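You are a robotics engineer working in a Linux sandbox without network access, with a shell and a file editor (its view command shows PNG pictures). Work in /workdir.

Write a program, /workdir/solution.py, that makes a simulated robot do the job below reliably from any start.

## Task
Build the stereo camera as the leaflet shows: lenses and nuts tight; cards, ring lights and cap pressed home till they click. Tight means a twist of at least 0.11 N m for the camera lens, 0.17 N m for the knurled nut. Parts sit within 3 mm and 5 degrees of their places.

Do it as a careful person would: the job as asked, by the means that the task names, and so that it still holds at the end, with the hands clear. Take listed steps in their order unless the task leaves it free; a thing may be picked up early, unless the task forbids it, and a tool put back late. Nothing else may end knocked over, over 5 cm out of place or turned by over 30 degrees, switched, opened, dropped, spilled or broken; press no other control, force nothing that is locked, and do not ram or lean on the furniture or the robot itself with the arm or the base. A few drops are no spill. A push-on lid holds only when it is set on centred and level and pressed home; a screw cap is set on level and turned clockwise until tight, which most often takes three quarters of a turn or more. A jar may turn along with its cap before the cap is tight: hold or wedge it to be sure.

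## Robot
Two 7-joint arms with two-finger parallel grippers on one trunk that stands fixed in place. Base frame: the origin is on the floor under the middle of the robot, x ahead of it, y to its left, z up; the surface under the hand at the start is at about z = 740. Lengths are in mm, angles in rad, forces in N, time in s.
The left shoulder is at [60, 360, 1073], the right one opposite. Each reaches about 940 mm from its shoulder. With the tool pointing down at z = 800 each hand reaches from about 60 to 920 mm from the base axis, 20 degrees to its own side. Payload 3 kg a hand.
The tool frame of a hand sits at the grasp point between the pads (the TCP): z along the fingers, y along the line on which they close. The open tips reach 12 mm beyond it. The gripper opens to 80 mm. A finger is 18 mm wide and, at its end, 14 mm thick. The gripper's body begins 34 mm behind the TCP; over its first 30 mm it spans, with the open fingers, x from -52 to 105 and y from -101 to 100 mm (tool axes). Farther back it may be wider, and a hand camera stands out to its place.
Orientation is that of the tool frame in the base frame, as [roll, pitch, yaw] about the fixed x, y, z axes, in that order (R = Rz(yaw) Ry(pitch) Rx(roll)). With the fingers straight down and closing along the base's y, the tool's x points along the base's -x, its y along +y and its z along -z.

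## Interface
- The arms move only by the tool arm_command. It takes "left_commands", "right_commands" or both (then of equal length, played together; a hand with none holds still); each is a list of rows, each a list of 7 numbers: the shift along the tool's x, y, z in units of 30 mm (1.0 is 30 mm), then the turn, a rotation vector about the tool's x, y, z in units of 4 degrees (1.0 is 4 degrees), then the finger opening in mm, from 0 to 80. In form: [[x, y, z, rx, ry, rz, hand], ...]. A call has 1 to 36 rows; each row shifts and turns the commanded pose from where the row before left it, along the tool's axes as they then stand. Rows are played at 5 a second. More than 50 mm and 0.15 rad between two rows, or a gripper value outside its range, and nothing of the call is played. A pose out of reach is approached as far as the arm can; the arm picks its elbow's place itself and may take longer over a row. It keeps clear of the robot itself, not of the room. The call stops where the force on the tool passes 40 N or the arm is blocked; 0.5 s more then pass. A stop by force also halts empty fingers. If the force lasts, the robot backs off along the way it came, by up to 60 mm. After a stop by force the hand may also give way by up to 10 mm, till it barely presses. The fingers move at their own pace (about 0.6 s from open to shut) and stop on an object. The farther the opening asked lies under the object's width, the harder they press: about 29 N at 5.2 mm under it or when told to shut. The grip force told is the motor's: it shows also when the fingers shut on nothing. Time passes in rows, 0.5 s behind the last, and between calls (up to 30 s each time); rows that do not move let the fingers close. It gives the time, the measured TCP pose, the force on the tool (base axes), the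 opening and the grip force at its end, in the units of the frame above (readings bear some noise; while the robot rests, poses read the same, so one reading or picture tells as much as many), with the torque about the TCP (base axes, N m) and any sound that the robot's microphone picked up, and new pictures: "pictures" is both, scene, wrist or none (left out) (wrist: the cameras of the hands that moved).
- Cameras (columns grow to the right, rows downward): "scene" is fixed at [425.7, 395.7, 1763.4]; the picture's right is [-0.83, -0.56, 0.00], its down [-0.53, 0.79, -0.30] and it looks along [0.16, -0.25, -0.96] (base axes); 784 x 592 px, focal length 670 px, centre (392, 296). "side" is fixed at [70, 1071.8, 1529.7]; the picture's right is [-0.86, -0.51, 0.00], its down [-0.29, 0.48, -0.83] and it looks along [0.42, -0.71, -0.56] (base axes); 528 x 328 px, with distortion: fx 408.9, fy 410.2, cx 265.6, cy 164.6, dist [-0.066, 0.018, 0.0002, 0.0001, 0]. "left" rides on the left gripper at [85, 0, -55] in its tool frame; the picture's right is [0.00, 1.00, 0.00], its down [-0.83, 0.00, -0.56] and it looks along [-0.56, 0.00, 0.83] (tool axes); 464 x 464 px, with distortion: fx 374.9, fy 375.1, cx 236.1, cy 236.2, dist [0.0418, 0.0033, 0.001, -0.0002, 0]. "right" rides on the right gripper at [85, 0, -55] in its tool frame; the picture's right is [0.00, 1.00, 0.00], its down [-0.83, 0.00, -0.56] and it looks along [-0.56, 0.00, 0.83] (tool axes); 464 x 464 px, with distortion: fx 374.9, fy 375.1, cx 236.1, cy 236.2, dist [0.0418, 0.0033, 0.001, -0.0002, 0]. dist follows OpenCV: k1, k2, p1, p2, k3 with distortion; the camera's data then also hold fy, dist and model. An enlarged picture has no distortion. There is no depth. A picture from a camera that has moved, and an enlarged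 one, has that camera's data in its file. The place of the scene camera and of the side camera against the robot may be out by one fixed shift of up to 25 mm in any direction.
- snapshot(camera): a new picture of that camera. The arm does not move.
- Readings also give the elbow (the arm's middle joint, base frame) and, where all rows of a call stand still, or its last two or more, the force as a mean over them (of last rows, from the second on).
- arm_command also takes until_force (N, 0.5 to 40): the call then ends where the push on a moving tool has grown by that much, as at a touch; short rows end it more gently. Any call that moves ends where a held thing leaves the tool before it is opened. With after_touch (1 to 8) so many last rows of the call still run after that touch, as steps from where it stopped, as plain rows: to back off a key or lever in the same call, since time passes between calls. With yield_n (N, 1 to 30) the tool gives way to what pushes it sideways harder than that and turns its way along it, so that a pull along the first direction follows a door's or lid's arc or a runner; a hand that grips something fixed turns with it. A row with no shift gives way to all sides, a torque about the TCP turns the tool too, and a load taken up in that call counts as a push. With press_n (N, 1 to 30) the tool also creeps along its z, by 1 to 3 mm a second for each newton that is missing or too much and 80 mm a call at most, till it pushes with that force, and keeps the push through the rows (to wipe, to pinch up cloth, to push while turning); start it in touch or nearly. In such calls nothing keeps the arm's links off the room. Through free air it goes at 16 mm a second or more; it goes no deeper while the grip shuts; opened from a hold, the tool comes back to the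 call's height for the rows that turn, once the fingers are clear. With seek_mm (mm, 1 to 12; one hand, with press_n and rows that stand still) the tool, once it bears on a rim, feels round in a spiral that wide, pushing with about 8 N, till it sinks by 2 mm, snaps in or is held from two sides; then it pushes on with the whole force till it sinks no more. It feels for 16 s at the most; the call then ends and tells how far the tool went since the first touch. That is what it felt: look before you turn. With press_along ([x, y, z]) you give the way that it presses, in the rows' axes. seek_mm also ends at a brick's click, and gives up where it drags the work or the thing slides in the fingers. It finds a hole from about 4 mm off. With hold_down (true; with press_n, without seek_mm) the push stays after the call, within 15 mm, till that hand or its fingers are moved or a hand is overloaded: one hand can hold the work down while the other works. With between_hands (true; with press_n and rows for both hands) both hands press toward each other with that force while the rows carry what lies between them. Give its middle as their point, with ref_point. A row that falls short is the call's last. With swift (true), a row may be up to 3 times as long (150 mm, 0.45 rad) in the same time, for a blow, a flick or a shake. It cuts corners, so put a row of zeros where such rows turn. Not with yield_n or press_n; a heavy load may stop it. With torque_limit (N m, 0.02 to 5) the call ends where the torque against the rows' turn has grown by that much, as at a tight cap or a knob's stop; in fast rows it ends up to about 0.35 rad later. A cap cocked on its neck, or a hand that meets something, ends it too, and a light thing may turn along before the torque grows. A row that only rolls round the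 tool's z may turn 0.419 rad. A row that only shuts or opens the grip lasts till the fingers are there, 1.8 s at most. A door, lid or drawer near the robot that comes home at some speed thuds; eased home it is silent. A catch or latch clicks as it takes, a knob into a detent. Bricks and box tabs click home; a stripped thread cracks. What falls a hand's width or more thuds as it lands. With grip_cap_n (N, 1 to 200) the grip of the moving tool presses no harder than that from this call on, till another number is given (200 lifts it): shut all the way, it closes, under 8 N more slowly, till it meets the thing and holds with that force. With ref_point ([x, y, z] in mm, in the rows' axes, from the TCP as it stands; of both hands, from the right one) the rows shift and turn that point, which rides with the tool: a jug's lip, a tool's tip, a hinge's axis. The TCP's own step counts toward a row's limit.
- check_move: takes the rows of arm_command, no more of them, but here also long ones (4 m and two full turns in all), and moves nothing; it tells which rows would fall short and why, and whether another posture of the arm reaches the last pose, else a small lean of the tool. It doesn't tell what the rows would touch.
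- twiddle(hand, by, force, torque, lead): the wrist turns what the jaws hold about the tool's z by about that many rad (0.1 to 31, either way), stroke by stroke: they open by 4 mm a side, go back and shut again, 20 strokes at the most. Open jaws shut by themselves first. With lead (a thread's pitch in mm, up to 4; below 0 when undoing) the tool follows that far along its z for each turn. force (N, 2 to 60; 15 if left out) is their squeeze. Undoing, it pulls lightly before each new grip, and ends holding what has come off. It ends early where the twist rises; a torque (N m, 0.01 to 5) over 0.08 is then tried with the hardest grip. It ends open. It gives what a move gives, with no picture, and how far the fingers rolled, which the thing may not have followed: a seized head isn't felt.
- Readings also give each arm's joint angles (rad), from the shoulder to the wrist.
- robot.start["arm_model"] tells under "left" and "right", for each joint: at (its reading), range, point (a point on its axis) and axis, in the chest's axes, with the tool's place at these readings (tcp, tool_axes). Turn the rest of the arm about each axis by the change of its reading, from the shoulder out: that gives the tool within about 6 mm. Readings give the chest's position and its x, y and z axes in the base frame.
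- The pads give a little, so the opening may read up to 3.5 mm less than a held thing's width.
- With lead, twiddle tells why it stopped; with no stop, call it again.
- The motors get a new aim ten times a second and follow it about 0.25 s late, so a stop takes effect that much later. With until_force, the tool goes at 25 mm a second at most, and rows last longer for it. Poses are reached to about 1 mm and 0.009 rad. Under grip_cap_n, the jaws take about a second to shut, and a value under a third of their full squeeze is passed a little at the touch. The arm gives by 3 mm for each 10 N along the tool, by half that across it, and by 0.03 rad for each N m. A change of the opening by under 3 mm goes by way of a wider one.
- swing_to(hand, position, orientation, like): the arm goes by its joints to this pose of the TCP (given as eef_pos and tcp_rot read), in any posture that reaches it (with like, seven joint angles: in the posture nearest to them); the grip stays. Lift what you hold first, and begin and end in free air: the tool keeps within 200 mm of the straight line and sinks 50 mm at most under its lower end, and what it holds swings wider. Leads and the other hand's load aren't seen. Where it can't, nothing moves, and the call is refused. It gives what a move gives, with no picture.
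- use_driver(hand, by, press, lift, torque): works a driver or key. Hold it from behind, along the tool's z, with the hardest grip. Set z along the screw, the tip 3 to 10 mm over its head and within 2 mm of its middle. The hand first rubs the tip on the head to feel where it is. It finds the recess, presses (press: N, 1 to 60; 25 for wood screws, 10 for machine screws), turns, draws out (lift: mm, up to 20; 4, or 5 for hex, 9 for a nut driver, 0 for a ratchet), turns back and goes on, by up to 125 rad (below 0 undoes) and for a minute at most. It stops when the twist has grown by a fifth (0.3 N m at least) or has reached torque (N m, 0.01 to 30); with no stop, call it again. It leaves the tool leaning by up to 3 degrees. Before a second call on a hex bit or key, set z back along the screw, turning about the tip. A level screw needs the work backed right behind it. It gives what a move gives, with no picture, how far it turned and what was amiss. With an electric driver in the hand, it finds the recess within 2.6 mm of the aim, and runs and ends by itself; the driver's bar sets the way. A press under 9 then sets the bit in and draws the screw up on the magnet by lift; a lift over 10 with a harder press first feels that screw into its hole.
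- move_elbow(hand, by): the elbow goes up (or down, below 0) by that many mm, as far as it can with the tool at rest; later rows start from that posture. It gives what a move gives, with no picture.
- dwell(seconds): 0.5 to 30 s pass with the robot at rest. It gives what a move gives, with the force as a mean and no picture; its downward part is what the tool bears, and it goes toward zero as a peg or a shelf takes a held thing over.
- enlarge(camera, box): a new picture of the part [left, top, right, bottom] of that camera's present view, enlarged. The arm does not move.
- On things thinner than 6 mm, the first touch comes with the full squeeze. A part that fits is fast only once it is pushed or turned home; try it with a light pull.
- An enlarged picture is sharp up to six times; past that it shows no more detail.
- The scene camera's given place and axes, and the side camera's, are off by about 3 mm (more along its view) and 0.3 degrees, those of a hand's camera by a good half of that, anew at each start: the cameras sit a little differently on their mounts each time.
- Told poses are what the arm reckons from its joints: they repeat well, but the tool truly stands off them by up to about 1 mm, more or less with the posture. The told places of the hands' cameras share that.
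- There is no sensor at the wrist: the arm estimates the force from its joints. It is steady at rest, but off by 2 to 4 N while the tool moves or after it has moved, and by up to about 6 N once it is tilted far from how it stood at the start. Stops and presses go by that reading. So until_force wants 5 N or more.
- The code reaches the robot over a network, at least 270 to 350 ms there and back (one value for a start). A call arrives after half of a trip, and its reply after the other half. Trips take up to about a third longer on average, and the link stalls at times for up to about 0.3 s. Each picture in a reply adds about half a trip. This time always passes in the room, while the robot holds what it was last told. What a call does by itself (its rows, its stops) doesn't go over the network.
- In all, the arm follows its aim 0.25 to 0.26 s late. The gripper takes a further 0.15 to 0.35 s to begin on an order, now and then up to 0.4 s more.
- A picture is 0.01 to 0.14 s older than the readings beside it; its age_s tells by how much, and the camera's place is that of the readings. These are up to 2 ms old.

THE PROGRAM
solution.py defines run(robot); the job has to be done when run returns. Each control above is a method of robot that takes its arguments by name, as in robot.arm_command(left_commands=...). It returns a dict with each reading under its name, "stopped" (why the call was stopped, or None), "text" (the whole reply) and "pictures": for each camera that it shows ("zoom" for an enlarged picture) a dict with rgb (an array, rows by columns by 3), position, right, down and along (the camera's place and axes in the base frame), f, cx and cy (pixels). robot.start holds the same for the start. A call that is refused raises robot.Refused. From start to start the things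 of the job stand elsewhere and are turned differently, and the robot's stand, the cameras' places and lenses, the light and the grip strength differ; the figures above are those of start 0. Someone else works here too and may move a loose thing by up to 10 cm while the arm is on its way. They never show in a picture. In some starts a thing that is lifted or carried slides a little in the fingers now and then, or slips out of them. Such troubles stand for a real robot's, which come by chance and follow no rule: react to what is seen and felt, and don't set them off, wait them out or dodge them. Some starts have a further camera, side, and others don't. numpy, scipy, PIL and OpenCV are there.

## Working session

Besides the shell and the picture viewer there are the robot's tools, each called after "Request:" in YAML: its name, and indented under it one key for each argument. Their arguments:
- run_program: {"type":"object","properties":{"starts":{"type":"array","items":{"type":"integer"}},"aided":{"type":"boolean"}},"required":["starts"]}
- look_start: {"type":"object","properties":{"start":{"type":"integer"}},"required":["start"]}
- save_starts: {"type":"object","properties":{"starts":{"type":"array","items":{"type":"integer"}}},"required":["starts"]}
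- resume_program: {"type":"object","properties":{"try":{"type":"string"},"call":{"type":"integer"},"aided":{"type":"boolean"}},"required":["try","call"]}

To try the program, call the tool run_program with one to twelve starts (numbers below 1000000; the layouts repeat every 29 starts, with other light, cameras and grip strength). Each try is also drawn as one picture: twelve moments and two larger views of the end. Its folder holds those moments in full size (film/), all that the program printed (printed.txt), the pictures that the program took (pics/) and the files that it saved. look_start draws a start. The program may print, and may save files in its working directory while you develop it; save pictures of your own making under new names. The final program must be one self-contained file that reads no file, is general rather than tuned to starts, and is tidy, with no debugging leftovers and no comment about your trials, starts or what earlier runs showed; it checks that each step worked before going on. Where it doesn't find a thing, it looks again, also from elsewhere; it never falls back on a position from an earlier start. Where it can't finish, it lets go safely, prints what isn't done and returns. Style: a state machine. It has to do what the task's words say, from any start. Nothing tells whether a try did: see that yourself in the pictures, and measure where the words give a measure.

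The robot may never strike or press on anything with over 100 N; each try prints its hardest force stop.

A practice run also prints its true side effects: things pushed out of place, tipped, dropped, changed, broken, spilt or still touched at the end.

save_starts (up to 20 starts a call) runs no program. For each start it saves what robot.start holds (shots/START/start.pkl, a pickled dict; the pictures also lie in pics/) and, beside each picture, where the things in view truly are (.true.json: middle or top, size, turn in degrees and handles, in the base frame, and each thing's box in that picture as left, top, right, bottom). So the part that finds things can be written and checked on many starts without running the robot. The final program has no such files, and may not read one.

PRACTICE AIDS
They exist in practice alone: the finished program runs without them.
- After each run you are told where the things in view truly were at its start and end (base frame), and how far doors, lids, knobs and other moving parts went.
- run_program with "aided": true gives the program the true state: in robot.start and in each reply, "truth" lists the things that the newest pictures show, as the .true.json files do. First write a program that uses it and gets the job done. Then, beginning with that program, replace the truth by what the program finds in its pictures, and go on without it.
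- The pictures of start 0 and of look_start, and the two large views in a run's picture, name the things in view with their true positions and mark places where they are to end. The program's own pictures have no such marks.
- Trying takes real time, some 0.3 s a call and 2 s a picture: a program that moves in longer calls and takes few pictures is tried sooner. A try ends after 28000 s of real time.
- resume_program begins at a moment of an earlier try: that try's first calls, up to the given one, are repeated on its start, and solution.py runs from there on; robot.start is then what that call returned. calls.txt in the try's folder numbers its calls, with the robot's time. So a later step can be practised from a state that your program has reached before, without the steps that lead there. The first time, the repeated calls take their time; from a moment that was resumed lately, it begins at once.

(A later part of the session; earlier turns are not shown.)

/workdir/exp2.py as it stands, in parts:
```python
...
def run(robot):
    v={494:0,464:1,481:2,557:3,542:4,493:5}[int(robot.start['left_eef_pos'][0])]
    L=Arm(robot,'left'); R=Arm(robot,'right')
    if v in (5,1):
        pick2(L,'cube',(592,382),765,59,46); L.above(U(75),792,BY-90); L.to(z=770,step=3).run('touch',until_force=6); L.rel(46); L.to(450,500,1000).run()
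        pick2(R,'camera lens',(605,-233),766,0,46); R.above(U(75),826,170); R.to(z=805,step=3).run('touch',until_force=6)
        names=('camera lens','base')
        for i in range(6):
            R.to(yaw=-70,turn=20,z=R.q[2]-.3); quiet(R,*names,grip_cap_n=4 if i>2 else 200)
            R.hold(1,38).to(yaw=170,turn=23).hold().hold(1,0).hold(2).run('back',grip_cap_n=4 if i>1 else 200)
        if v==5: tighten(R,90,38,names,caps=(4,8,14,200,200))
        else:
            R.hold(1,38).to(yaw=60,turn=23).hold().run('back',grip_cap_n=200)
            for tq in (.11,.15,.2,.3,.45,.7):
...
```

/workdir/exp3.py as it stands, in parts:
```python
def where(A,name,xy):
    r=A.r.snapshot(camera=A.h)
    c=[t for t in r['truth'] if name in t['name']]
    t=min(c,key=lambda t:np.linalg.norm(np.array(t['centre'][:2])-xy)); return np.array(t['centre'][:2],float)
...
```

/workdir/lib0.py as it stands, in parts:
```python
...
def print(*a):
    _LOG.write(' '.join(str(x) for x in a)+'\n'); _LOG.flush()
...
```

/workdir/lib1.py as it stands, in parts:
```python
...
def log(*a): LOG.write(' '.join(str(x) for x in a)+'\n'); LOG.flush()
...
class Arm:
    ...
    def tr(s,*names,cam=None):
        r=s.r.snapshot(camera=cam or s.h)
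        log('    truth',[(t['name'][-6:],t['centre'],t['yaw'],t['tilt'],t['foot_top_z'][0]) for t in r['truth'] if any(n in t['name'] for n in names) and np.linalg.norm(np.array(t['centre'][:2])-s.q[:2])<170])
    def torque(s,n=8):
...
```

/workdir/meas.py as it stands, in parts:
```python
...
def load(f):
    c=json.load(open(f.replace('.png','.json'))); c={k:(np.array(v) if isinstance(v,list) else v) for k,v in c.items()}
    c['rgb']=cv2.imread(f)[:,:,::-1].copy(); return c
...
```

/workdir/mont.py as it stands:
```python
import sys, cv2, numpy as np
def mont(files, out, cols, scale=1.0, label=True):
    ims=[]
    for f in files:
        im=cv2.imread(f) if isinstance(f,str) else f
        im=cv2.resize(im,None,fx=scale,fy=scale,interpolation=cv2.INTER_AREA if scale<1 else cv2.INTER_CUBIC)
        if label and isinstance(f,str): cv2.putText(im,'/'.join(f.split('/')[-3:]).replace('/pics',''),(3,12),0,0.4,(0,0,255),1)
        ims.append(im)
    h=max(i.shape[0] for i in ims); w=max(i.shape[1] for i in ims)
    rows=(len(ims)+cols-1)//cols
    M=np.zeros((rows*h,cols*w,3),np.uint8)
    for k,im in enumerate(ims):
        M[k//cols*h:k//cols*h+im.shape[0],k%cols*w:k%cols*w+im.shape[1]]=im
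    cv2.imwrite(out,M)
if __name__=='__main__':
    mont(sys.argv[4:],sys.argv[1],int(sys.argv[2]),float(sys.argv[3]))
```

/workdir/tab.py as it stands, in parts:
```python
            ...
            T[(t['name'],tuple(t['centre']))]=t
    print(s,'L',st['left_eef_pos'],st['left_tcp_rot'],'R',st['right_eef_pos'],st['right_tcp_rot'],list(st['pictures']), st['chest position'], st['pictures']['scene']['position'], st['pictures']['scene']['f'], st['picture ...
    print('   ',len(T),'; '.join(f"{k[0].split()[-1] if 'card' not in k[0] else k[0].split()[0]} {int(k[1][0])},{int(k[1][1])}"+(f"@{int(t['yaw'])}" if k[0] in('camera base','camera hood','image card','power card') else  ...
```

View /workdir/v/m.png

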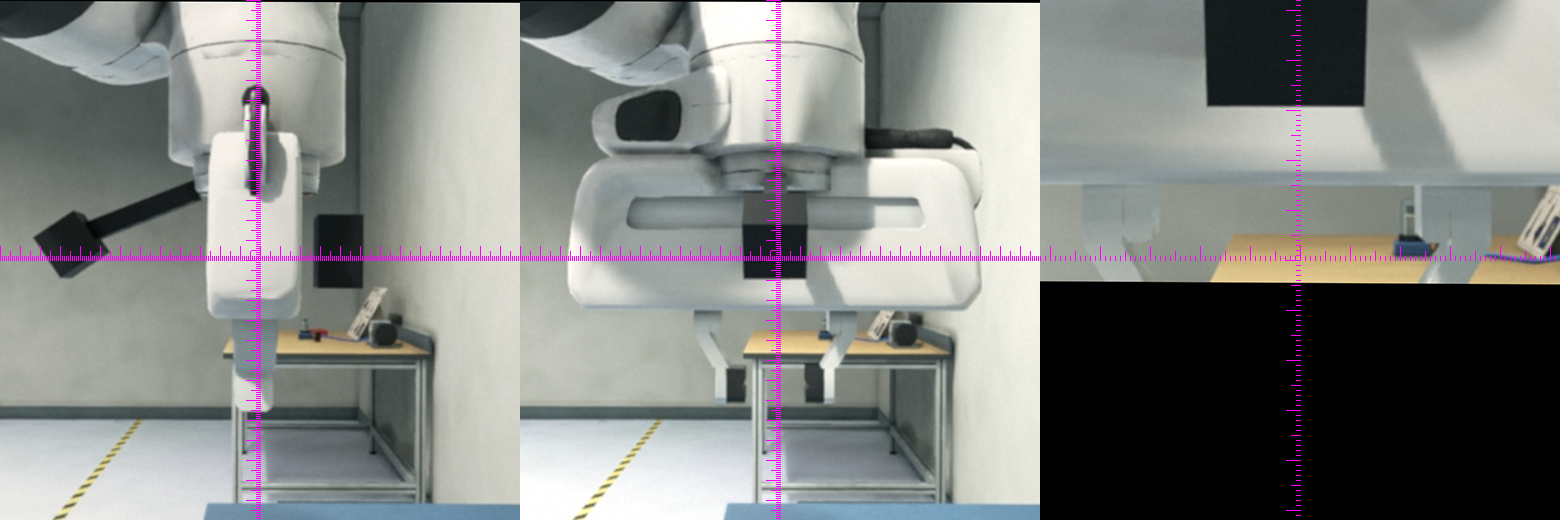

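```bash
mkdir -p /workdir/src && cd /workdir && cat > src/a_shapes.py <<'EOF'
"""Builds the stereo camera of the leaflet.

The hand cameras find every part by its colour and then fit a model of its shape to the edges in
the picture. A planner picks hand, wrist turn and lean for each part so that the hand stays clear
of everything else, and a state machine works through the leaflet, checking each step.
Lengths are in mm, angles in degrees and forces in N, all in the robot's base frame.
"""
from dataclasses import dataclass
from itertools import product

import cv2
import numpy as np
from scipy.spatial.transform import Rotation

# ---------------------------------------------------------------------------------------------
# Shapes
# ---------------------------------------------------------------------------------------------

TABLE = 740.0
X, Y, Z = np.eye(3)

PALETTE = {
    'table': (80, 128, 165), 'hand': (0, 0, 0), 'grey': (190, 194, 190), 'white': (225, 226, 215),
    'slate': (115, 120, 120), 'black': (32, 36, 40), 'red': (205, 38, 36), 'wine': (80, 32, 36),
    'gold': (190, 160, 65), 'yellow': (230, 192, 22), 'orange': (228, 118, 40),
    'green': (48, 150, 76), 'blue': (42, 100, 195), 'navy': (36, 52, 98),
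    'purple': (112, 72, 185), 'smoke': (50, 44, 66),
}
COLOURS = list(PALETTE)


def unit(vector):
    return vector / np.maximum(np.linalg.norm(vector, axis=-1, keepdims=True), 1e-9)


def turn(axis, degrees):
    return Rotation.from_rotvec(np.radians(degrees) * np.asarray(axis, float)).as_matrix()


def wrap(angle, period=360.0):
    return (angle + period / 2) % period - period / 2


@dataclass
class Solid:
    """An upright prism, round or square, that may have a hole of the same form through it."""
    colour: str
    is_round: bool
    centre: np.ndarray
    half: np.ndarray
    hole: np.ndarray

    def _span(self, origin, rays, half):
        """Where rays enter and leave the endless prism of this half size."""
        if self.is_round:
            a = (rays[:, :2] ** 2).sum(1) + 1e-12
            b = rays[:, :2] @ origin[:2]
            square = b * b - a * (origin[:2] @ origin[:2] - half[0] ** 2)
            root = np.sqrt(np.maximum(square, 0))
            return np.where(square > 0, (-b - root) / a, np.inf), (root - b) / a
        middle, width = -origin[:2] / rays[:, :2], half[:2] / np.abs(rays[:, :2])
        return (middle - width).max(1), (middle + width).min(1)

    def hit(self, origin, rays):
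        """How far each ray goes before it meets the solid."""
        origin = origin - self.centre
        middle, width = -origin[2] / rays[:, 2], self.half[2] / np.abs(rays[:, 2])
        enter, leave = self._span(origin, rays, self.half)
        enter, leave = np.maximum(enter, middle - width), np.minimum(leave, middle + width)
        if self.hole.any():
            near, far = self._span(origin, rays, self.hole)
            enter = np.where((near < enter) & (enter < far), far, enter)
        return np.where((enter < leave) & (enter > 0), enter, np.inf)

    def distance(self, points):
        """How far points are from the solid, taken as filled; below zero inside it."""
        off = np.abs(points - self.centre)
        if self.is_round:
            off = np.c_[np.hypot(off[:, 0], off[:, 1]), off[:, 2]] - self.half[1:]
        else:
            off = off - self.half
        return np.linalg.norm(np.maximum(off, 0), axis=1) + np.minimum(off.max(1), 0)

    def edges(self, eye, step):
        """Points and directions along all lines that can show as an edge from `eye`."""
        lines, points, tangents = [], [], []
        for half in (self.half[:2], self.hole) if self.hole.any() else (self.half[:2],):
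            for z in (-self.half[2], self.half[2]):
                if self.is_round:
                    a = np.linspace(0, 2 * np.pi, max(10, int(6.3 * half[0] / step)), False)
                    points.append(np.c_[half[0] * np.cos(a), half[0] * np.sin(a), z + 0 * a])
                    tangents.append(np.c_[-np.sin(a), np.cos(a), 0 * a])
                else:
                    ring = np.array([[1, 1, 1], [-1, 1, 1], [-1, -1, 1], [1, -1, 1]]) * [*half, z]
                    lines += zip(ring, np.roll(ring, 1, axis=0))
        if self.is_round:
            dx, dy = (eye - self.centre)[:2]
            spread = np.arccos(min(1.0, self.half[0] / (np.hypot(dx, dy) + 1e-9)))
            a = np.arctan2(dy, dx) + np.array([spread, -spread])
            posts = self.half[0] * np.c_[np.cos(a), np.sin(a)]
        else:
            posts = self.half[:2] * list(product((1, -1), repeat=2))
        lines += [(np.r_[p, -self.half[2]], np.r_[p, self.half[2]]) for p in posts]
        for start, end in lines:
            count = int(np.linalg.norm(end - start) / step)
            points.append(start + np.outer((np.arange(count) + 0.5) / max(count, 1), end - start))
            tangents.append(np.tile(unit(end - start), (count, 1)))
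        return np.vstack(points) + self.centre, np.vstack(tangents)


def block(colour, length, width, low, high, x=0.0, y=0.0, hole=(0, 0)):
    return Solid(colour, False, np.array([x, y, (low + high) / 2]),
                 np.array([length, width, high - low]) / 2, np.array(hole) / 2)


def tube(colour, diameter, low, high, x=0.0, bore=0.0):
    return Solid(colour, True, np.array([x, 0, (low + high) / 2]),
                 np.array([diameter, diameter, high - low]) / 2, np.array([bore, bore]) / 2)


def card(colour):
    return [block(colour, 10, 38, 10, 48), block('gold', 5.5, 27, 0, 10)]


# Each shape stands on z = 0. The base's x runs along it, from the green slot to the blue one.
SHAPES = {
    'base': [block('grey', 320, 75, 0, 12), block('black', 32, 42, 12, 22, hole=(25, 35)),
             block('green', 12.5, 34.5, 12, 22, -37.5, hole=(6.2, 28.2)),
             block('blue', 12.5, 34.5, 12, 22, 37.5, hole=(6.2, 28.2)),
             *(block('black', 38, 38, 12, 22, x, hole=(31, 31)) for x in (-75, 75)),
             *(tube('grey', 6, 12, 25, x) for x in (-141, 141))],
    'holder': [block('slate', 50, 110, 0, 5),
               *(block('slate', 34.5, 12.5, 5, 15, y=y) for y in (-30, 30))],
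    'green card': card('green'),
    'blue card': card('blue'),
    'projector': [block('gold', 24, 34, 0, 48), tube('black', 16, 48, 62),
                  tube('wine', 11, 61, 62.1)],
    'cube': [block('red', 30, 30, 0, 32), tube('grey', 28, 32, 38, bore=21),
             tube('red', 21, 32, 37.9, bore=20.8)],
    'lens': [tube('black', 20, 0, 5), tube('black', 29.5, 5, 31), tube('white', 29.6, 26, 28),
             tube('navy', 21.5, 30, 31.1)],
    'hood': [block('yellow', 310, 54, 0, 5), block('yellow', 210, 54, 5, 78),
             *(tube('yellow', 42, 78, 84, x, bore=35) for x in (-75, 75)),
             tube('yellow', 22, 78, 84, bore=16)],
    'nut': [tube('grey', 25, 0, 16), tube('black', 6.6, 15, 16.1)],
    'filter': [tube('purple', 34, 0, 14, bore=26.4), tube('smoke', 26.4, 0, 8)],
    'ring light': [tube('white', 54, 0, 18, bore=27), tube('black', 27, 0, 17.9, bore=26.8)],
    'cap': [tube('orange', 30, 0, 15)],
}


@dataclass(eq=False)
class Thing:
    """A set of solids somewhere in the room."""
    kind: str
    position: np.ndarray
    axes: np.ndarray
    solids: list = None

    def __post_init__(self):
        self.solids = self.solids or SHAPES[self.kind]
        low = np.min([s.centre - s.half for s in self.solids], axis=0)
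        high = np.max([s.centre + s.half for s in self.solids], axis=0)
        self.bounds = Solid('', False, (low + high) / 2, (high - low) / 2, np.zeros(2))

    @property
    def yaw(self):
        return np.degrees(np.arctan2(self.axes[1, 0], self.axes[0, 0]))

    @property
    def middle(self):
        return self.to_room(self.bounds.centre)

    def to_room(self, points):
        return np.asarray(points, float) @ self.axes.T + self.position

    def to_own(self, points):
        return (points - self.position) @ self.axes

    def placed(self, position, axes):
        return Thing(self.kind, np.array(position, float), axes, self.solids)

    def shift(self, twist, pivot):
        """Moves it by twist[:3] and turns it by the rotation vector twist[3:] about `pivot`."""
        rotation = Rotation.from_rotvec(twist[3:]).as_matrix()
        self.position = pivot + rotation @ (self.position - pivot) + twist[:3]
        self.axes = rotation @ self.axes

    def distance(self, points):
        own = self.to_own(points)
        return np.min([solid.distance(own) for solid in self.solids], axis=0)


def standing(kind, x, y, yaw=0.0, z=TABLE):
    return Thing(kind, np.array([x, y, z], float), turn(Z, yaw))


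def fingers(opening, pad=0.0):
    """The two fingers in the tool frame, each grown by `pad` on all sides."""
    return [block('hand', length + 2 * pad, outer - inner + 2 * pad, low - pad, high + pad,
                  y=side * (opening + inner + outer) / 2)
            for side in (-1, 1)
            for length, inner, outer, low, high in (
                (18, 0, 14.5, -7, 12), (20, 8, 21, -13, -7), (22, 11, 26.5, -34, -13))]


HAND_BODY = [block('hand', 40, 206, -112, -34), block('hand', 24, 32, -82, -46, x=-40),
             block('hand', 36, 28, -82, -48, x=90), block('hand', 90, 180, -190, -108)]
EOF
cat > src/b_vision.py <<'EOF'


# ---------------------------------------------------------------------------------------------
# Fitting shapes to pictures
# ---------------------------------------------------------------------------------------------

def log_colour(rgb):
    return np.log(np.asarray(rgb, np.float32) + 12)


TONES = log_colour(list(PALETTE.values()))


class View:
    """A picture without distortion, and where it was taken from."""

    def __init__(self, picture, hand=None, mount=np.zeros(6)):
        self.rgb = np.ascontiguousarray(picture['rgb'], np.uint8)
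        self.tones = log_colour(cv2.GaussianBlur(self.rgb.astype(np.float32), (0, 0), 0.8))
        self.focal = float(picture['f'])
        self.centre = np.array([picture['cx'], picture['cy']], float)
        self.eye = np.array(picture['position'], float)
        self.axes = np.array([picture['right'], picture['down'], picture['along']], float).T
        self.hand = hand
        self.remount(mount)

    def remount(self, error):
        """Corrects the camera's place by a shift and a turn in its own axes."""
        self.eye = self.eye + self.axes @ error[:3]
        self.axes = self.axes @ Rotation.from_rotvec(error[3:]).as_matrix()

    def project(self, points):
        own = (points - self.eye) @ self.axes
        depth = np.maximum(own[..., 2], 1e-3)
        return self.centre + self.focal * own[..., :2] / depth[..., None], depth

    def rays(self, pixels):
        flat = (np.atleast_2d(pixels) - self.centre) / self.focal
        return np.c_[flat, np.ones(len(flat))] @ self.axes.T + 1e-9

    def on_level(self, pixels, z):
        rays = self.rays(pixels)
        return self.eye + rays * ((z - self.eye[2]) / np.minimum(rays[:, 2:], -1e-3))

    def inside(self, pixels, border=0.0):
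        size = np.array(self.rgb.shape[1::-1])
        return ((pixels >= border) & (pixels <= size - 1 - border)).all(-1)

    def render(self, pixels, things):
        """The colour and the depth that the models give at these pixels."""
        rays = self.rays(pixels)
        depth = np.where(rays[:, 2] < 0, (TABLE - self.eye[2]) / rays[:, 2], 1e6)
        colour = np.zeros(len(rays), int)
        for thing in things + ([self.hand] if self.hand else []):
            eye, own = thing.to_own(self.eye), rays @ thing.axes
            near = np.flatnonzero((thing.bounds.hit(eye, own) < depth)
                                  | (thing.bounds.distance(eye[None]) < 0))
            for solid in thing.solids if len(near) else ():
                hit = solid.hit(eye, own[near])
                front = hit < depth[near]
                depth[near[front]] = hit[front]
                colour[near[front]] = COLOURS.index(solid.colour)
        return colour, depth


class Edges:
    """The edges that a group of things should show in a view, and the picture across them.

    For each edge point, `strength` tells how much the picture looks like the expected change of
    colour at each of the offsets `across` (mm); `pull` is the way in the room that offsets count.
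    """

    def __init__(self, view, group, scene, reach, focus=None):
        scale = view.focal / max(np.linalg.norm(group[0].middle - view.eye), 30)
        step = max(1.5 if max(t.bounds.half[0] for t in group) < 60 else 2.5, 2.5 / scale)
        found = [(thing.to_room(p), t @ thing.axes.T) for thing in group for solid in thing.solids
                 for p, t in [solid.edges(thing.to_own(view.eye), step)]]
        points, tangents = (np.vstack(part) for part in zip(*found))
        pixels, depth = view.project(points)
        keep = view.inside(pixels, 4) & (depth > 15)
        points, tangents, pixels, depth = points[keep], tangents[keep], pixels[keep], depth[keep]
        along = unit(view.project(points + 0.1 * tangents)[0] - pixels)
        normal, per_mm = along[:, ::-1] * [1, -1], view.focal / depth[:, None]
        things = group + [thing for thing in scene if thing not in group]
        gap = normal * np.maximum(0.4 * per_mm, 0.7)
        colour, seen = view.render(np.vstack([pixels - gap, pixels + gap]), things)
        colour, seen = colour.reshape(2, -1), seen.reshape(2, -1)
        keep = ((colour[0] != colour[1]) & (colour != COLOURS.index('hand')).all(0)
                & (np.abs(seen.min(0) - depth) < 2 + 3 / per_mm[:, 0]))
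        self.points, pixels, normal, per_mm = points[keep], pixels[keep], normal[keep], per_mm[keep]
        self.pull = np.c_[normal, -((pixels - view.centre) * normal).sum(1) / view.focal]
        self.pull = self.pull @ view.axes.T
        self.weight = np.ones(len(self.points))
        if focus is not None:
            self.weight /= 1 + ((self.points - focus) ** 2).sum(1) / 60 ** 2
        self.tolerance = max(0.5, 1.0 / scale)
        pitch = self.tolerance / 3
        count = int(reach / pitch) + 2
        self.across = np.arange(-count, count + 1) * pitch
        self.strength = np.zeros((0, len(self.across)))
        if len(self.points):
            change = TONES[colour[1, keep]] - TONES[colour[0, keep]]
            offsets = np.arange(-count - 4, count + 5) * pitch
            path = pixels[:, None] + (normal * per_mm)[:, None] * offsets[:, None]
            self.strength = self._steps(view, path.astype(np.float32), change)

    @staticmethod
    def _steps(view, path, change):
        """Steps in colour along each path. Hue counts more than brightness, which shadows alter."""
        key = change - 0.85 * change.mean(1, keepdims=True)
        key /= np.maximum((key * change).sum(1, keepdims=True), 0.05)
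        tones = cv2.remap(view.tones, path[..., 0], path[..., 1], cv2.INTER_LINEAR,
                          borderMode=cv2.BORDER_REPLICATE)
        level = (tones * key[:, None].astype(np.float32)).sum(2)
        kernel = np.array([[-1, -2, -2, -1.5, 0, 1.5, 2, 2, 1]], np.float32) / 5.5
        return np.maximum(cv2.filter2D(level, -1, kernel)[:, 4:-4], 0)

    def slopes(self, pivot):
        """How each edge point's offset changes with a shift and a turn about `pivot`."""
        return np.c_[self.pull, np.cross(self.points - pivot, self.pull)]

    def nearest(self, spread):
        """For each edge point, the offset of the best step near it and how much it counts."""
        rows = np.arange(len(self.points))
        padded = np.pad(self.strength, ((0, 0), (1, 1)), constant_values=np.inf)
        peaks = (self.strength >= padded[:, :-2]) & (self.strength > padded[:, 2:])
        merit = peaks * np.minimum(self.strength, 0.8) * np.exp(-0.5 * (self.across / spread) ** 2)
        best = np.clip(merit.argmax(1), 1, len(self.across) - 2)
        before, peak, after = (self.strength[rows, best + k] for k in (-1, 0, 1))
        fraction = np.clip(0.5 * (after - before) / np.maximum(2 * peak - before - after, 1e-6), -1, 1)
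        offset = self.across[best] + fraction * (self.across[1] - self.across[0])
        return offset, self.weight * peaks[rows, best] * np.clip((peak - 0.1) / 0.3, 0, 1)


def solve(slopes, offsets, weights, tolerance, stiffness, pulled=0.0):
    """Robust least squares, with a spring of `stiffness` that pulls the answer to `pulled`."""
    answer = np.zeros(slopes.shape[1])
    for width in (4, 2, 1, 1):
        share = weights / (1 + ((offsets - slopes @ answer) / (width * tolerance)) ** 2)
        answer = np.linalg.solve((slopes.T * share) @ slopes + np.diag(stiffness),
                                 (slopes.T * share) @ offsets + stiffness * pulled)
    return answer


def slide(axis, spread):
    return np.r_[axis, 0, 0, 0] * spread


def swivel(axis, degrees):
    return np.r_[0, 0, 0, axis] * np.radians(degrees)


def on_table(thing, spread, degrees):
    """The ways in which a standing thing may be off its assumed place, each at its likely size."""
    ways = [slide(X, spread), slide(Y, spread)]
    return ways if all(s.is_round for s in thing.solids) else ways + [swivel(Z, degrees)]


def fit(views, group, scene, ways, search=True, focus=None):
    """Moves a rigid group of things along `ways` till its edges lie on those in the views.

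    Returns the share of edge points that then match, and how many there are.
    """
    ways = np.array(ways).T
    pivot = group[0].middle if focus is None else focus
    size = np.linalg.norm(group[0].bounds.half)
    extent = np.linalg.norm(ways[:3], axis=0) + size * np.linalg.norm(ways[3:], axis=0)
    moved, score, count = np.zeros(ways.shape[1]), 0.0, 0
    for stage in range(0 if search else 1, 4):
        reach = 2.2 * np.linalg.norm(extent[:3]) if stage == 0 else 3.0
        edges = [Edges(view, group, scene, reach, focus) for view in views]
        edges = [e for e in edges if len(e.points)]
        count = sum(len(e.points) for e in edges)
        if count < 8:
            return 0.0, count
        slopes = [e.slopes(pivot) @ ways for e in edges]
        tolerance = np.mean([e.tolerance for e in edges])
        if stage == 0:
            step = best_on_grid(edges, slopes, extent)
        else:
            offsets, weights = (np.concatenate(part) for part in zip(
                *(e.nearest(tolerance * (3 if stage == 1 else 1.5)) for e in edges)))
            step = solve(np.vstack(slopes), offsets, weights, tolerance,
                         np.full(len(moved), 2.0), -moved)
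            close = np.abs(offsets - np.vstack(slopes) @ step) < 1.3 * tolerance
            score = (weights * close).sum() / sum(e.weight.sum() for e in edges)
        moved += step
        for thing in group:
            thing.shift(ways @ step, pivot)
        pivot = pivot + (ways @ step)[:3]
    return score, count


def best_on_grid(edges, slopes, extent):
    """Tries the first three ways on a grid of twice their likely size; gives the best step."""
    ticks = [np.linspace(-2, 2, 2 * int(np.clip(2 * e / 1.2, 1, 8)) + 1) for e in extent[:3]]
    grid = np.array(list(product(*ticks)))
    cell = max(e * (t[1] - t[0]) for e, t in zip(extent, ticks))
    merit = np.zeros(len(grid))
    for e, slope in zip(edges, slopes):
        pitch, some = e.across[1] - e.across[0], slice(None, None, len(e.points) // 250 + 1)
        kernel = np.ones((1, 2 * int(cell / pitch / 2) + 1), np.uint8)
        strength = cv2.dilate(np.minimum(e.strength[some], 0.6), kernel)
        index = np.rint((slope[some, :len(ticks)] @ grid.T - e.across[0]) / pitch).astype(int)
        merit += e.weight[some] @ np.take_along_axis(strength, index.clip(0, len(e.across) - 1), 1)
    best = grid[(merit * (1 - 0.01 * (grid ** 2).sum(1))).argmax()]
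    return np.r_[best, np.zeros(len(extent) - len(best))]


def calibrate(views, base, scene):
    """How a hand camera is off its told place, from views of the base at several wrist turns."""
    spread = np.r_[[2.0] * 3, [0.004] * 3]
    total, scores = np.zeros(6), []
    for stage in range(5):
        slopes, offsets, weights, scores = [], [], [], []
        for view in views:
            copy = base.placed(base.position, base.axes)
            others = [thing for thing in scene if thing is not base]
            scores.append(fit([view], [copy], others, on_table(base, 4, 1), stage == 0)[0])
            edges = Edges(view, [copy], others, 3.0)
            offset, weight = edges.nearest(1.0)
            true = base.to_room(copy.to_own(edges.points))
            camera = edges.slopes(view.eye)
            slopes.append(np.c_[-camera[:, :3] @ view.axes, -camera[:, 3:] @ view.axes,
                                edges.slopes(base.position)[:, [0, 1, 5]]])
            offsets.append(offset + ((edges.points - true) * edges.pull).sum(1))
            weights.append(weight)
        step = solve(np.vstack(slopes), np.concatenate(offsets), np.concatenate(weights), 0.7,
                     np.r_[8 / spread ** 2, 1e-3, 1e-3, 1], np.r_[-total, 0, 0, 0])
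        total += step[:6]
        base.shift(np.r_[step[6:8], 0, 0, 0, step[8]], base.position)
        for view in views:
            view.remount(step[:6])
    misfit = [np.average(np.abs(o), weights=w + 1e-9) for o, w in zip(offsets, weights) if len(o)]
    return total, min(scores), max(misfit, default=np.inf)
EOF
cat > dev.py <<'EOF'
import pickle,sys,glob,time
import numpy as np,cv2
from mont import mont
for f in sorted(glob.glob('/workdir/src/[a-y]_*.py')): exec(compile(open(f).read(),f,'exec'))
NAME={'camera base':'base','camera cube':'cube','pattern projector':'projector','camera hood':'hood','lens filter':'filter','image card':'green card','power card':'blue card','camera lens':'lens','knurled nut':'nut','ring light':'ring light','projector cap':'cap'}
def from_truth(t): return standing(NAME[t['name']],t['centre'][0],t['centre'][1],t['yaw'],t['foot_top_z'][0])
def R5(q): return Rotation.from_euler('ZXY',[q[3],0,180+q[4]],degrees=True).as_matrix()
def dataset(s):
    d=pickle.load(open('/workdir/runs/009_start%s/data.pkl'%s,'rb'))
    things=[from_truth(t) for t in d['truth'].values()]
    return things,[(tag,h,View(p,Thing('hand',np.array(q[:3]),R5(q),fingers(80,3)+HAND_BODY[:1]))) for tag,h,q,p in d['pics']]
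def overlay(view,groups,scene,k=1,text=''):
    im=cv2.resize(view.rgb[:,:,::-1],None,fx=k,fy=k,interpolation=cv2.INTER_CUBIC)
    for g in groups:
        e=Edges(view,g if isinstance(g,list) else [g],scene,3.0)
        if not len(e.points): continue
        o,w=e.nearest(1.5*e.tolerance); px=view.project(e.points)[0]
        for p,a,b in zip(px,o,w):
            cv2.circle(im,tuple(np.rint(((p+.5)*k-.5)*16).astype(int)),16,(0,255,0) if b>.5 and abs(a)<1.3*e.tolerance else (255,0,255),-1,cv2.LINE_AA,4)
    cv2.putText(im,text,(4,18),0,.55,(0,255,255),2); return im
EOF
cat > t1.py <<'EOF'
from dev import *
ims=[]
for s in (1,2,3,4,6,8,11,16):
    T,P=dataset(s)
    base=[t for t in T if t.kind=='base'][0]
    mount={}
    for h in ('left','right'):
        V=[v for tag,hh,v in P if tag=='cal' and hh==h]
        if not V: mount[h]=np.zeros(6); continue
        b=base.placed(base.position,base.axes); t0=time.time()
        m,sc,mis=calibrate(V,b,[t for t in T if t is not base]); mount[h]=m
        print(s,h,m[:3].round(2),np.degrees(m[3:]).round(2),round(sc,2),round(mis,2),(b.position-base.position)[:2].round(1),round(wrap(b.yaw-base.yaw),1),round(time.time()-t0,2))
        if s==3: ims+=[overlay(v,[b],[],1) for v in V[:2]]
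    out=[]
    for tag,h,v in P:
        if tag in NAME:
            v.remount(mount[h]); t=min([t for t in T if t.kind==NAME[tag]],key=lambda t:np.linalg.norm(t.position[:2]-v.hand.position[:2]))
            c=t.placed(t.position,t.axes); sc,n=fit([v],[c],[x for x in T if x is not t],on_table(c,3,4))
            out.append('%s %.2f %s'%(c.kind[:4],sc,((c.position-t.position)@v.hand.axes)[:2].round(1)))
            if s==3 or (s==1 and c.kind=='hood'): ims.append(overlay(v,[c],[],1,'%.2f'%sc))
    print('   ','; '.join(out))
mont(ims,'v/m.png',4,.95)
EOF
python3 t1.py
```

```text
1 left [ 0.09 -1.58 -0.35] [ 0.13 -0.01 -0.01] 0.79 0.35 [-1.  -0.8] 0.3 0.77
    cube 0.89 [ 0.2 -0.4]; proj 0.75 [-0.9 -0.5]; hood 0.41 [-0.4 -0.4]; gree 1.00 [ 0.6 -0.4]; blue 1.00 [ 0.4 -0.4]; lens 0.93 [-0.5 -0.2]; nut 0.74 [0.6 0.4]; filt 0.81 [-0.4 -0.6]; ring 0.73 [ 0.1 -0.7]; cap 1.00 [-0.4 -0.9]
2 left [0.01 0.4  2.61] [ 0.01 -0.02 -0.01] 0.79 0.36 [-0.9  0.8] 0.1 0.8
    cube 0.00 [0. 0.]; proj 0.77 [0.2 0.4]; gree 1.00 [0.4 0.4]; blue 1.00 [0.4 0.6]; nut 0.74 [-1.   1.3]; filt 0.72 [-2.2  1. ]; lens 0.81 [-0.9  1.3]; ring 0.67 [-1.1  1.4]; cap 1.00 [-1.  1.]
3 left [ 0.68 -0.5  -0.2 ] [0.06 0.03 0.  ] 0.8 0.34 [-0.6 -1.1] 0.4 0.76
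3 right [-0.5   0.34  0.23] [-0.07  0.01  0.02] 0.73 0.29 [ 0.6 -0.1] 0.4 0.79
    cube 0.89 [ 0.  -1.6]; proj 0.75 [-0.5 -1. ]; filt 0.84 [-0.8 -1.4]; gree 1.00 [-0.  -1.7]; blue 1.00 [-0.3 -1.8]; nut 0.74 [ 1.2 -1.2]; ring 0.81 [-1.5 -0.8]; lens 0.93 [0.1 0.3]; cap 1.00 [-0.5 -0.3]
4 left [-0.05 -0.59 -0.54] [ 0.04 -0.03 -0.02] 0.78 0.36 [0.3 0.7] -0.0 0.78
4 right [0.05 2.   0.74] [-0.09  0.04  0.03] 0.76 0.29 [ 0.4 -0.2] -0.0 0.81
    cube 0.90 [-0.4  0.6]; gree 1.00 [-0.8  0.6]; blue 1.00 [-0.8  0.8]; lens 0.90 [-0.8  0.5]; nut 0.74 [-1.5  0.1]; filt 0.82 [-0.3 -0.4]; lens 0.97 [-0.4 -0.2]; ring 0.77 [-0.7  0.1]; cap 1.00 [-0.6 -0.1]
6 left [ 1.35 -0.66 -0.08] [0.03 0.06 0.01] 0.75 0.36 [0.6 0.3] 0.1 0.78
    cube 0.87 [-0.6 -0.4]; proj 0.75 [-1.2  0.3]; filt 0.80 [-0.4  1.1]; gree 1.00 [-0.7  0.1]; blue 1.00 [-0.5  0. ]; nut 0.74 [-0.2 -0.2]; filt 0.72 [ 1.7 -1.3]; lens 0.94 [ 2.6 -0.2]; ring 0.50 [ 2.3 -0.9]; cap 0.60 [ 1.6 -0.6]
8 left [0.5  0.24 2.98] [-0.02 -0.02 -0.03] 0.74 0.3 [ 0.1 -1. ] -0.5 0.82
8 right [-0.81  1.18  0.47] [ 0.01 -0.05 -0.02] 0.68 0.34 [-0.5  0. ] -0.4 0.79
    cube 0.86 [-0.3 -0.5]; proj 0.74 [-0.4 -1.1]; hood 0.26 [-0.1  1.1]; gree 1.00 [-0.7 -0.7]; blue 1.00 [-0.8 -0.6]; nut 0.73 [-1.5 -1. ]; filt 0.87 [-0.2 -0.5]; lens 0.78 [0.1 0.3]; ring 0.78 [-0.1  1. ]; cap 0.00 [0. 0.]
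11 left [ 1.49  1.39 -0.81] [-0.01  0.01 -0.03] 0.76 0.33 [-1.2  1. ] -0.4 0.8
    cube 0.87 [ 0.7 -0.9]; gree 1.00 [1.  0.4]; blue 0.99 [ 1.1 -0. ]; nut 0.73 [ 1.1 -1. ]; filt 0.74 [-2.3 -1. ]; lens 0.78 [-0.7 -1.8]; ring 0.77 [-1.2 -0.6]; cap 1.00 [-1.4 -1.8]
16 left [ 0.48 -0.12  2.75] [ 0.07 -0.01 -0.01] 0.78 0.34 [ 0.3 -0.9] -0.4 0.79
    cube 0.88 [-0.3 -0.8]; proj 0.75 [-0.7 -0.6]; filt 0.82 [-1.  -0.6]; gree 1.00 [-0.4 -0.5]; blue 1.00 [-0.9 -0.4]; nut 0.74 [ 0.4 -0.6]; ring 0.77 [-1.4 -0.4]; filt 0.97 [-0.5 -0.6]; lens 0.96 [ 0.8 -0.9]; ring 0.80 [ 0.5 -0.1]; cap 0.97 [-0.6 -0.1]
```

View /workdir/v/m.png

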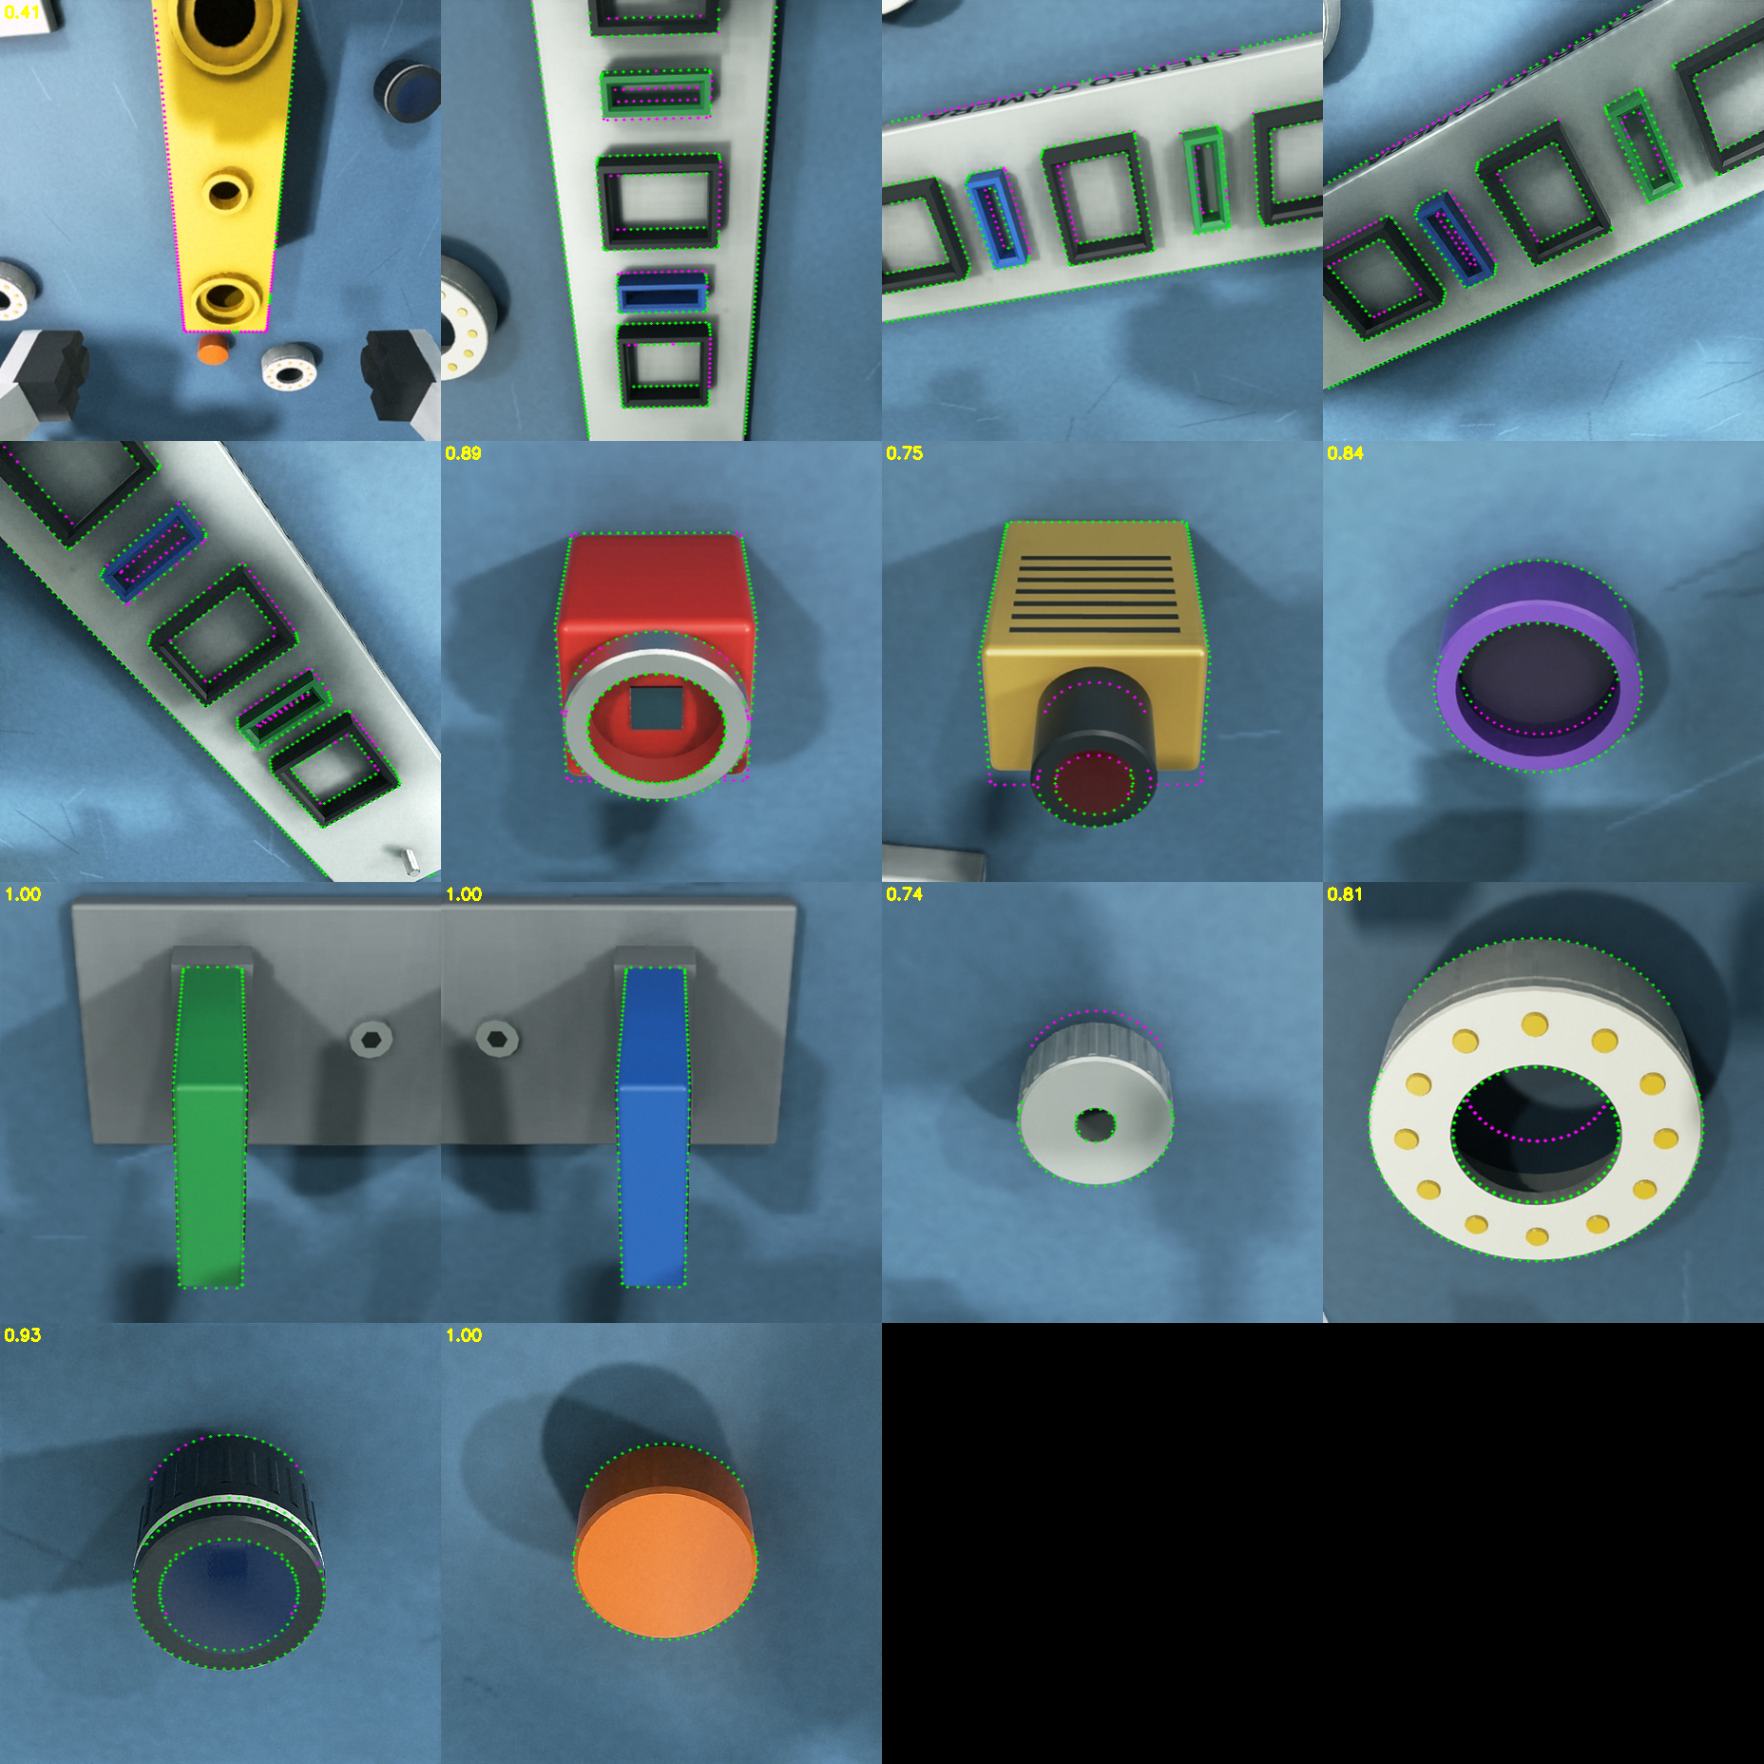

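```bash
cd /workdir && ls runs/011_start0/pics runs/011_start29/pics runs/012_start87/pics runs/007_start0/pics runs/008_start0/pics runs/006_start0/pics| grep 'zoom.png\|:' | tr '\n' ' '; python3 - <<'EOF'
import glob,cv2
from mont import mont
L=sorted(glob.glob('runs/011_start0/pics/*zoom.png'))[:2]+sorted(glob.glob('runs/011_start29/pics/*zoom.png'))[:1]+sorted(glob.glob('runs/012_start87/pics/*zoom.png'))[:2]+['runs/005_start0/pics/032_zoom.png','runs/005_start0/pics/034_zoom.png']+sorted(glob.glob('runs/007_start0/pics/*zoom.png'))
mont([cv2.imread(f) for f in L],'v/m.png',4,.85)
EOF
```

```text
runs/006_start0/pics: 007_zoom.png 011_zoom.png 014_zoom.png 019_zoom.png 035_zoom.png 043_zoom.png 047_zoom.png 053_zoom.png 061_zoom.png 065_zoom.png runs/007_start0/pics: 079_zoom.png 082_zoom.png 096_zoom.png 100_zoom.png 105_zoom.png runs/008_start0/pics: 141_zoom.png 158_zoom.png 161_zoom.png 163_zoom.png 167_zoom.png runs/011_start0/pics: 011_zoom.png 013_zoom.png runs/011_start29/pics: 011_zoom.png 013_zoom.png runs/012_start87/pics: 028_zoom.png 052_zoom.png 
```

View /workdir/v/m.png

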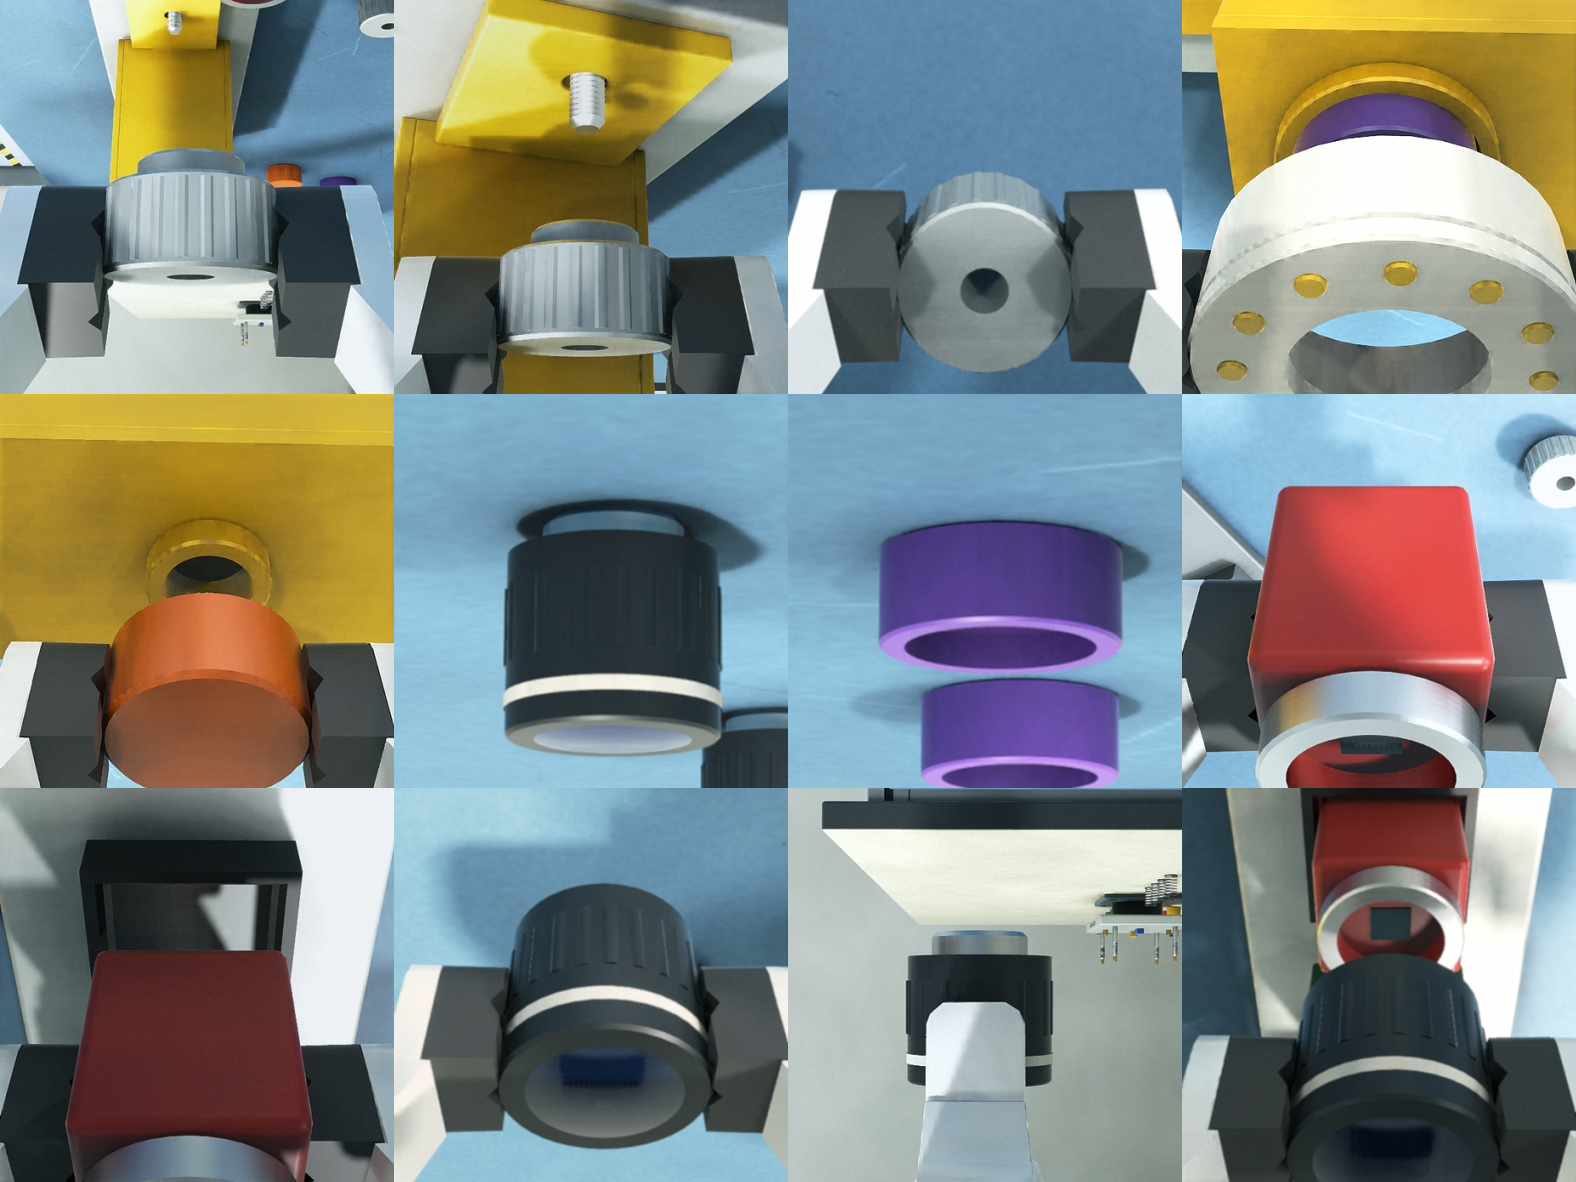

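```bash
cd /workdir && python3 - <<'EOF'
from meas import *
import glob,pickle
L=[]
for f in sorted(glob.glob('runs/004_start0/pics/*zoom.png'))+['runs/005_start0/pics/012_zoom.png']+sorted(glob.glob('runs/008_start0/pics/*zoom.png')):
    c=load(f); im=c['rgb']; y=((im[...,0]>140)&(im[...,2]<70)&(im[...,1]>110)).mean()
    if y>.15: L.append(im[:,:,::-1].copy()); print(f,round(y,2),c['position'].round(),c['along'].round(2),round(c['f']))
mont(L[:8],'v/m.png',4,.85)
EOF
```

```text
runs/004_start0/pics/032_zoom.png 0.28 [655. 271. 991.] [ 0.51 -0.22 -0.83] 713
runs/004_start0/pics/035_zoom.png 0.17 [697. 328. 985.] [ 0.52 -0.22 -0.82] 1329
runs/004_start0/pics/037_zoom.png 0.25 [883. 478. 953.] [-0.22 -0.52 -0.83] 1290
runs/004_start0/pics/045_zoom.png 0.19 [550.  -2. 888.] [ 0.56  0.   -0.83] 1439
runs/008_start0/pics/141_zoom.png 0.65 [740. 142. 961.] [ 0.22  0.52 -0.83] 793
runs/008_start0/pics/161_zoom.png 0.25 [562. 407. 934.] [-0.01 -0.56 -0.83] 794
```

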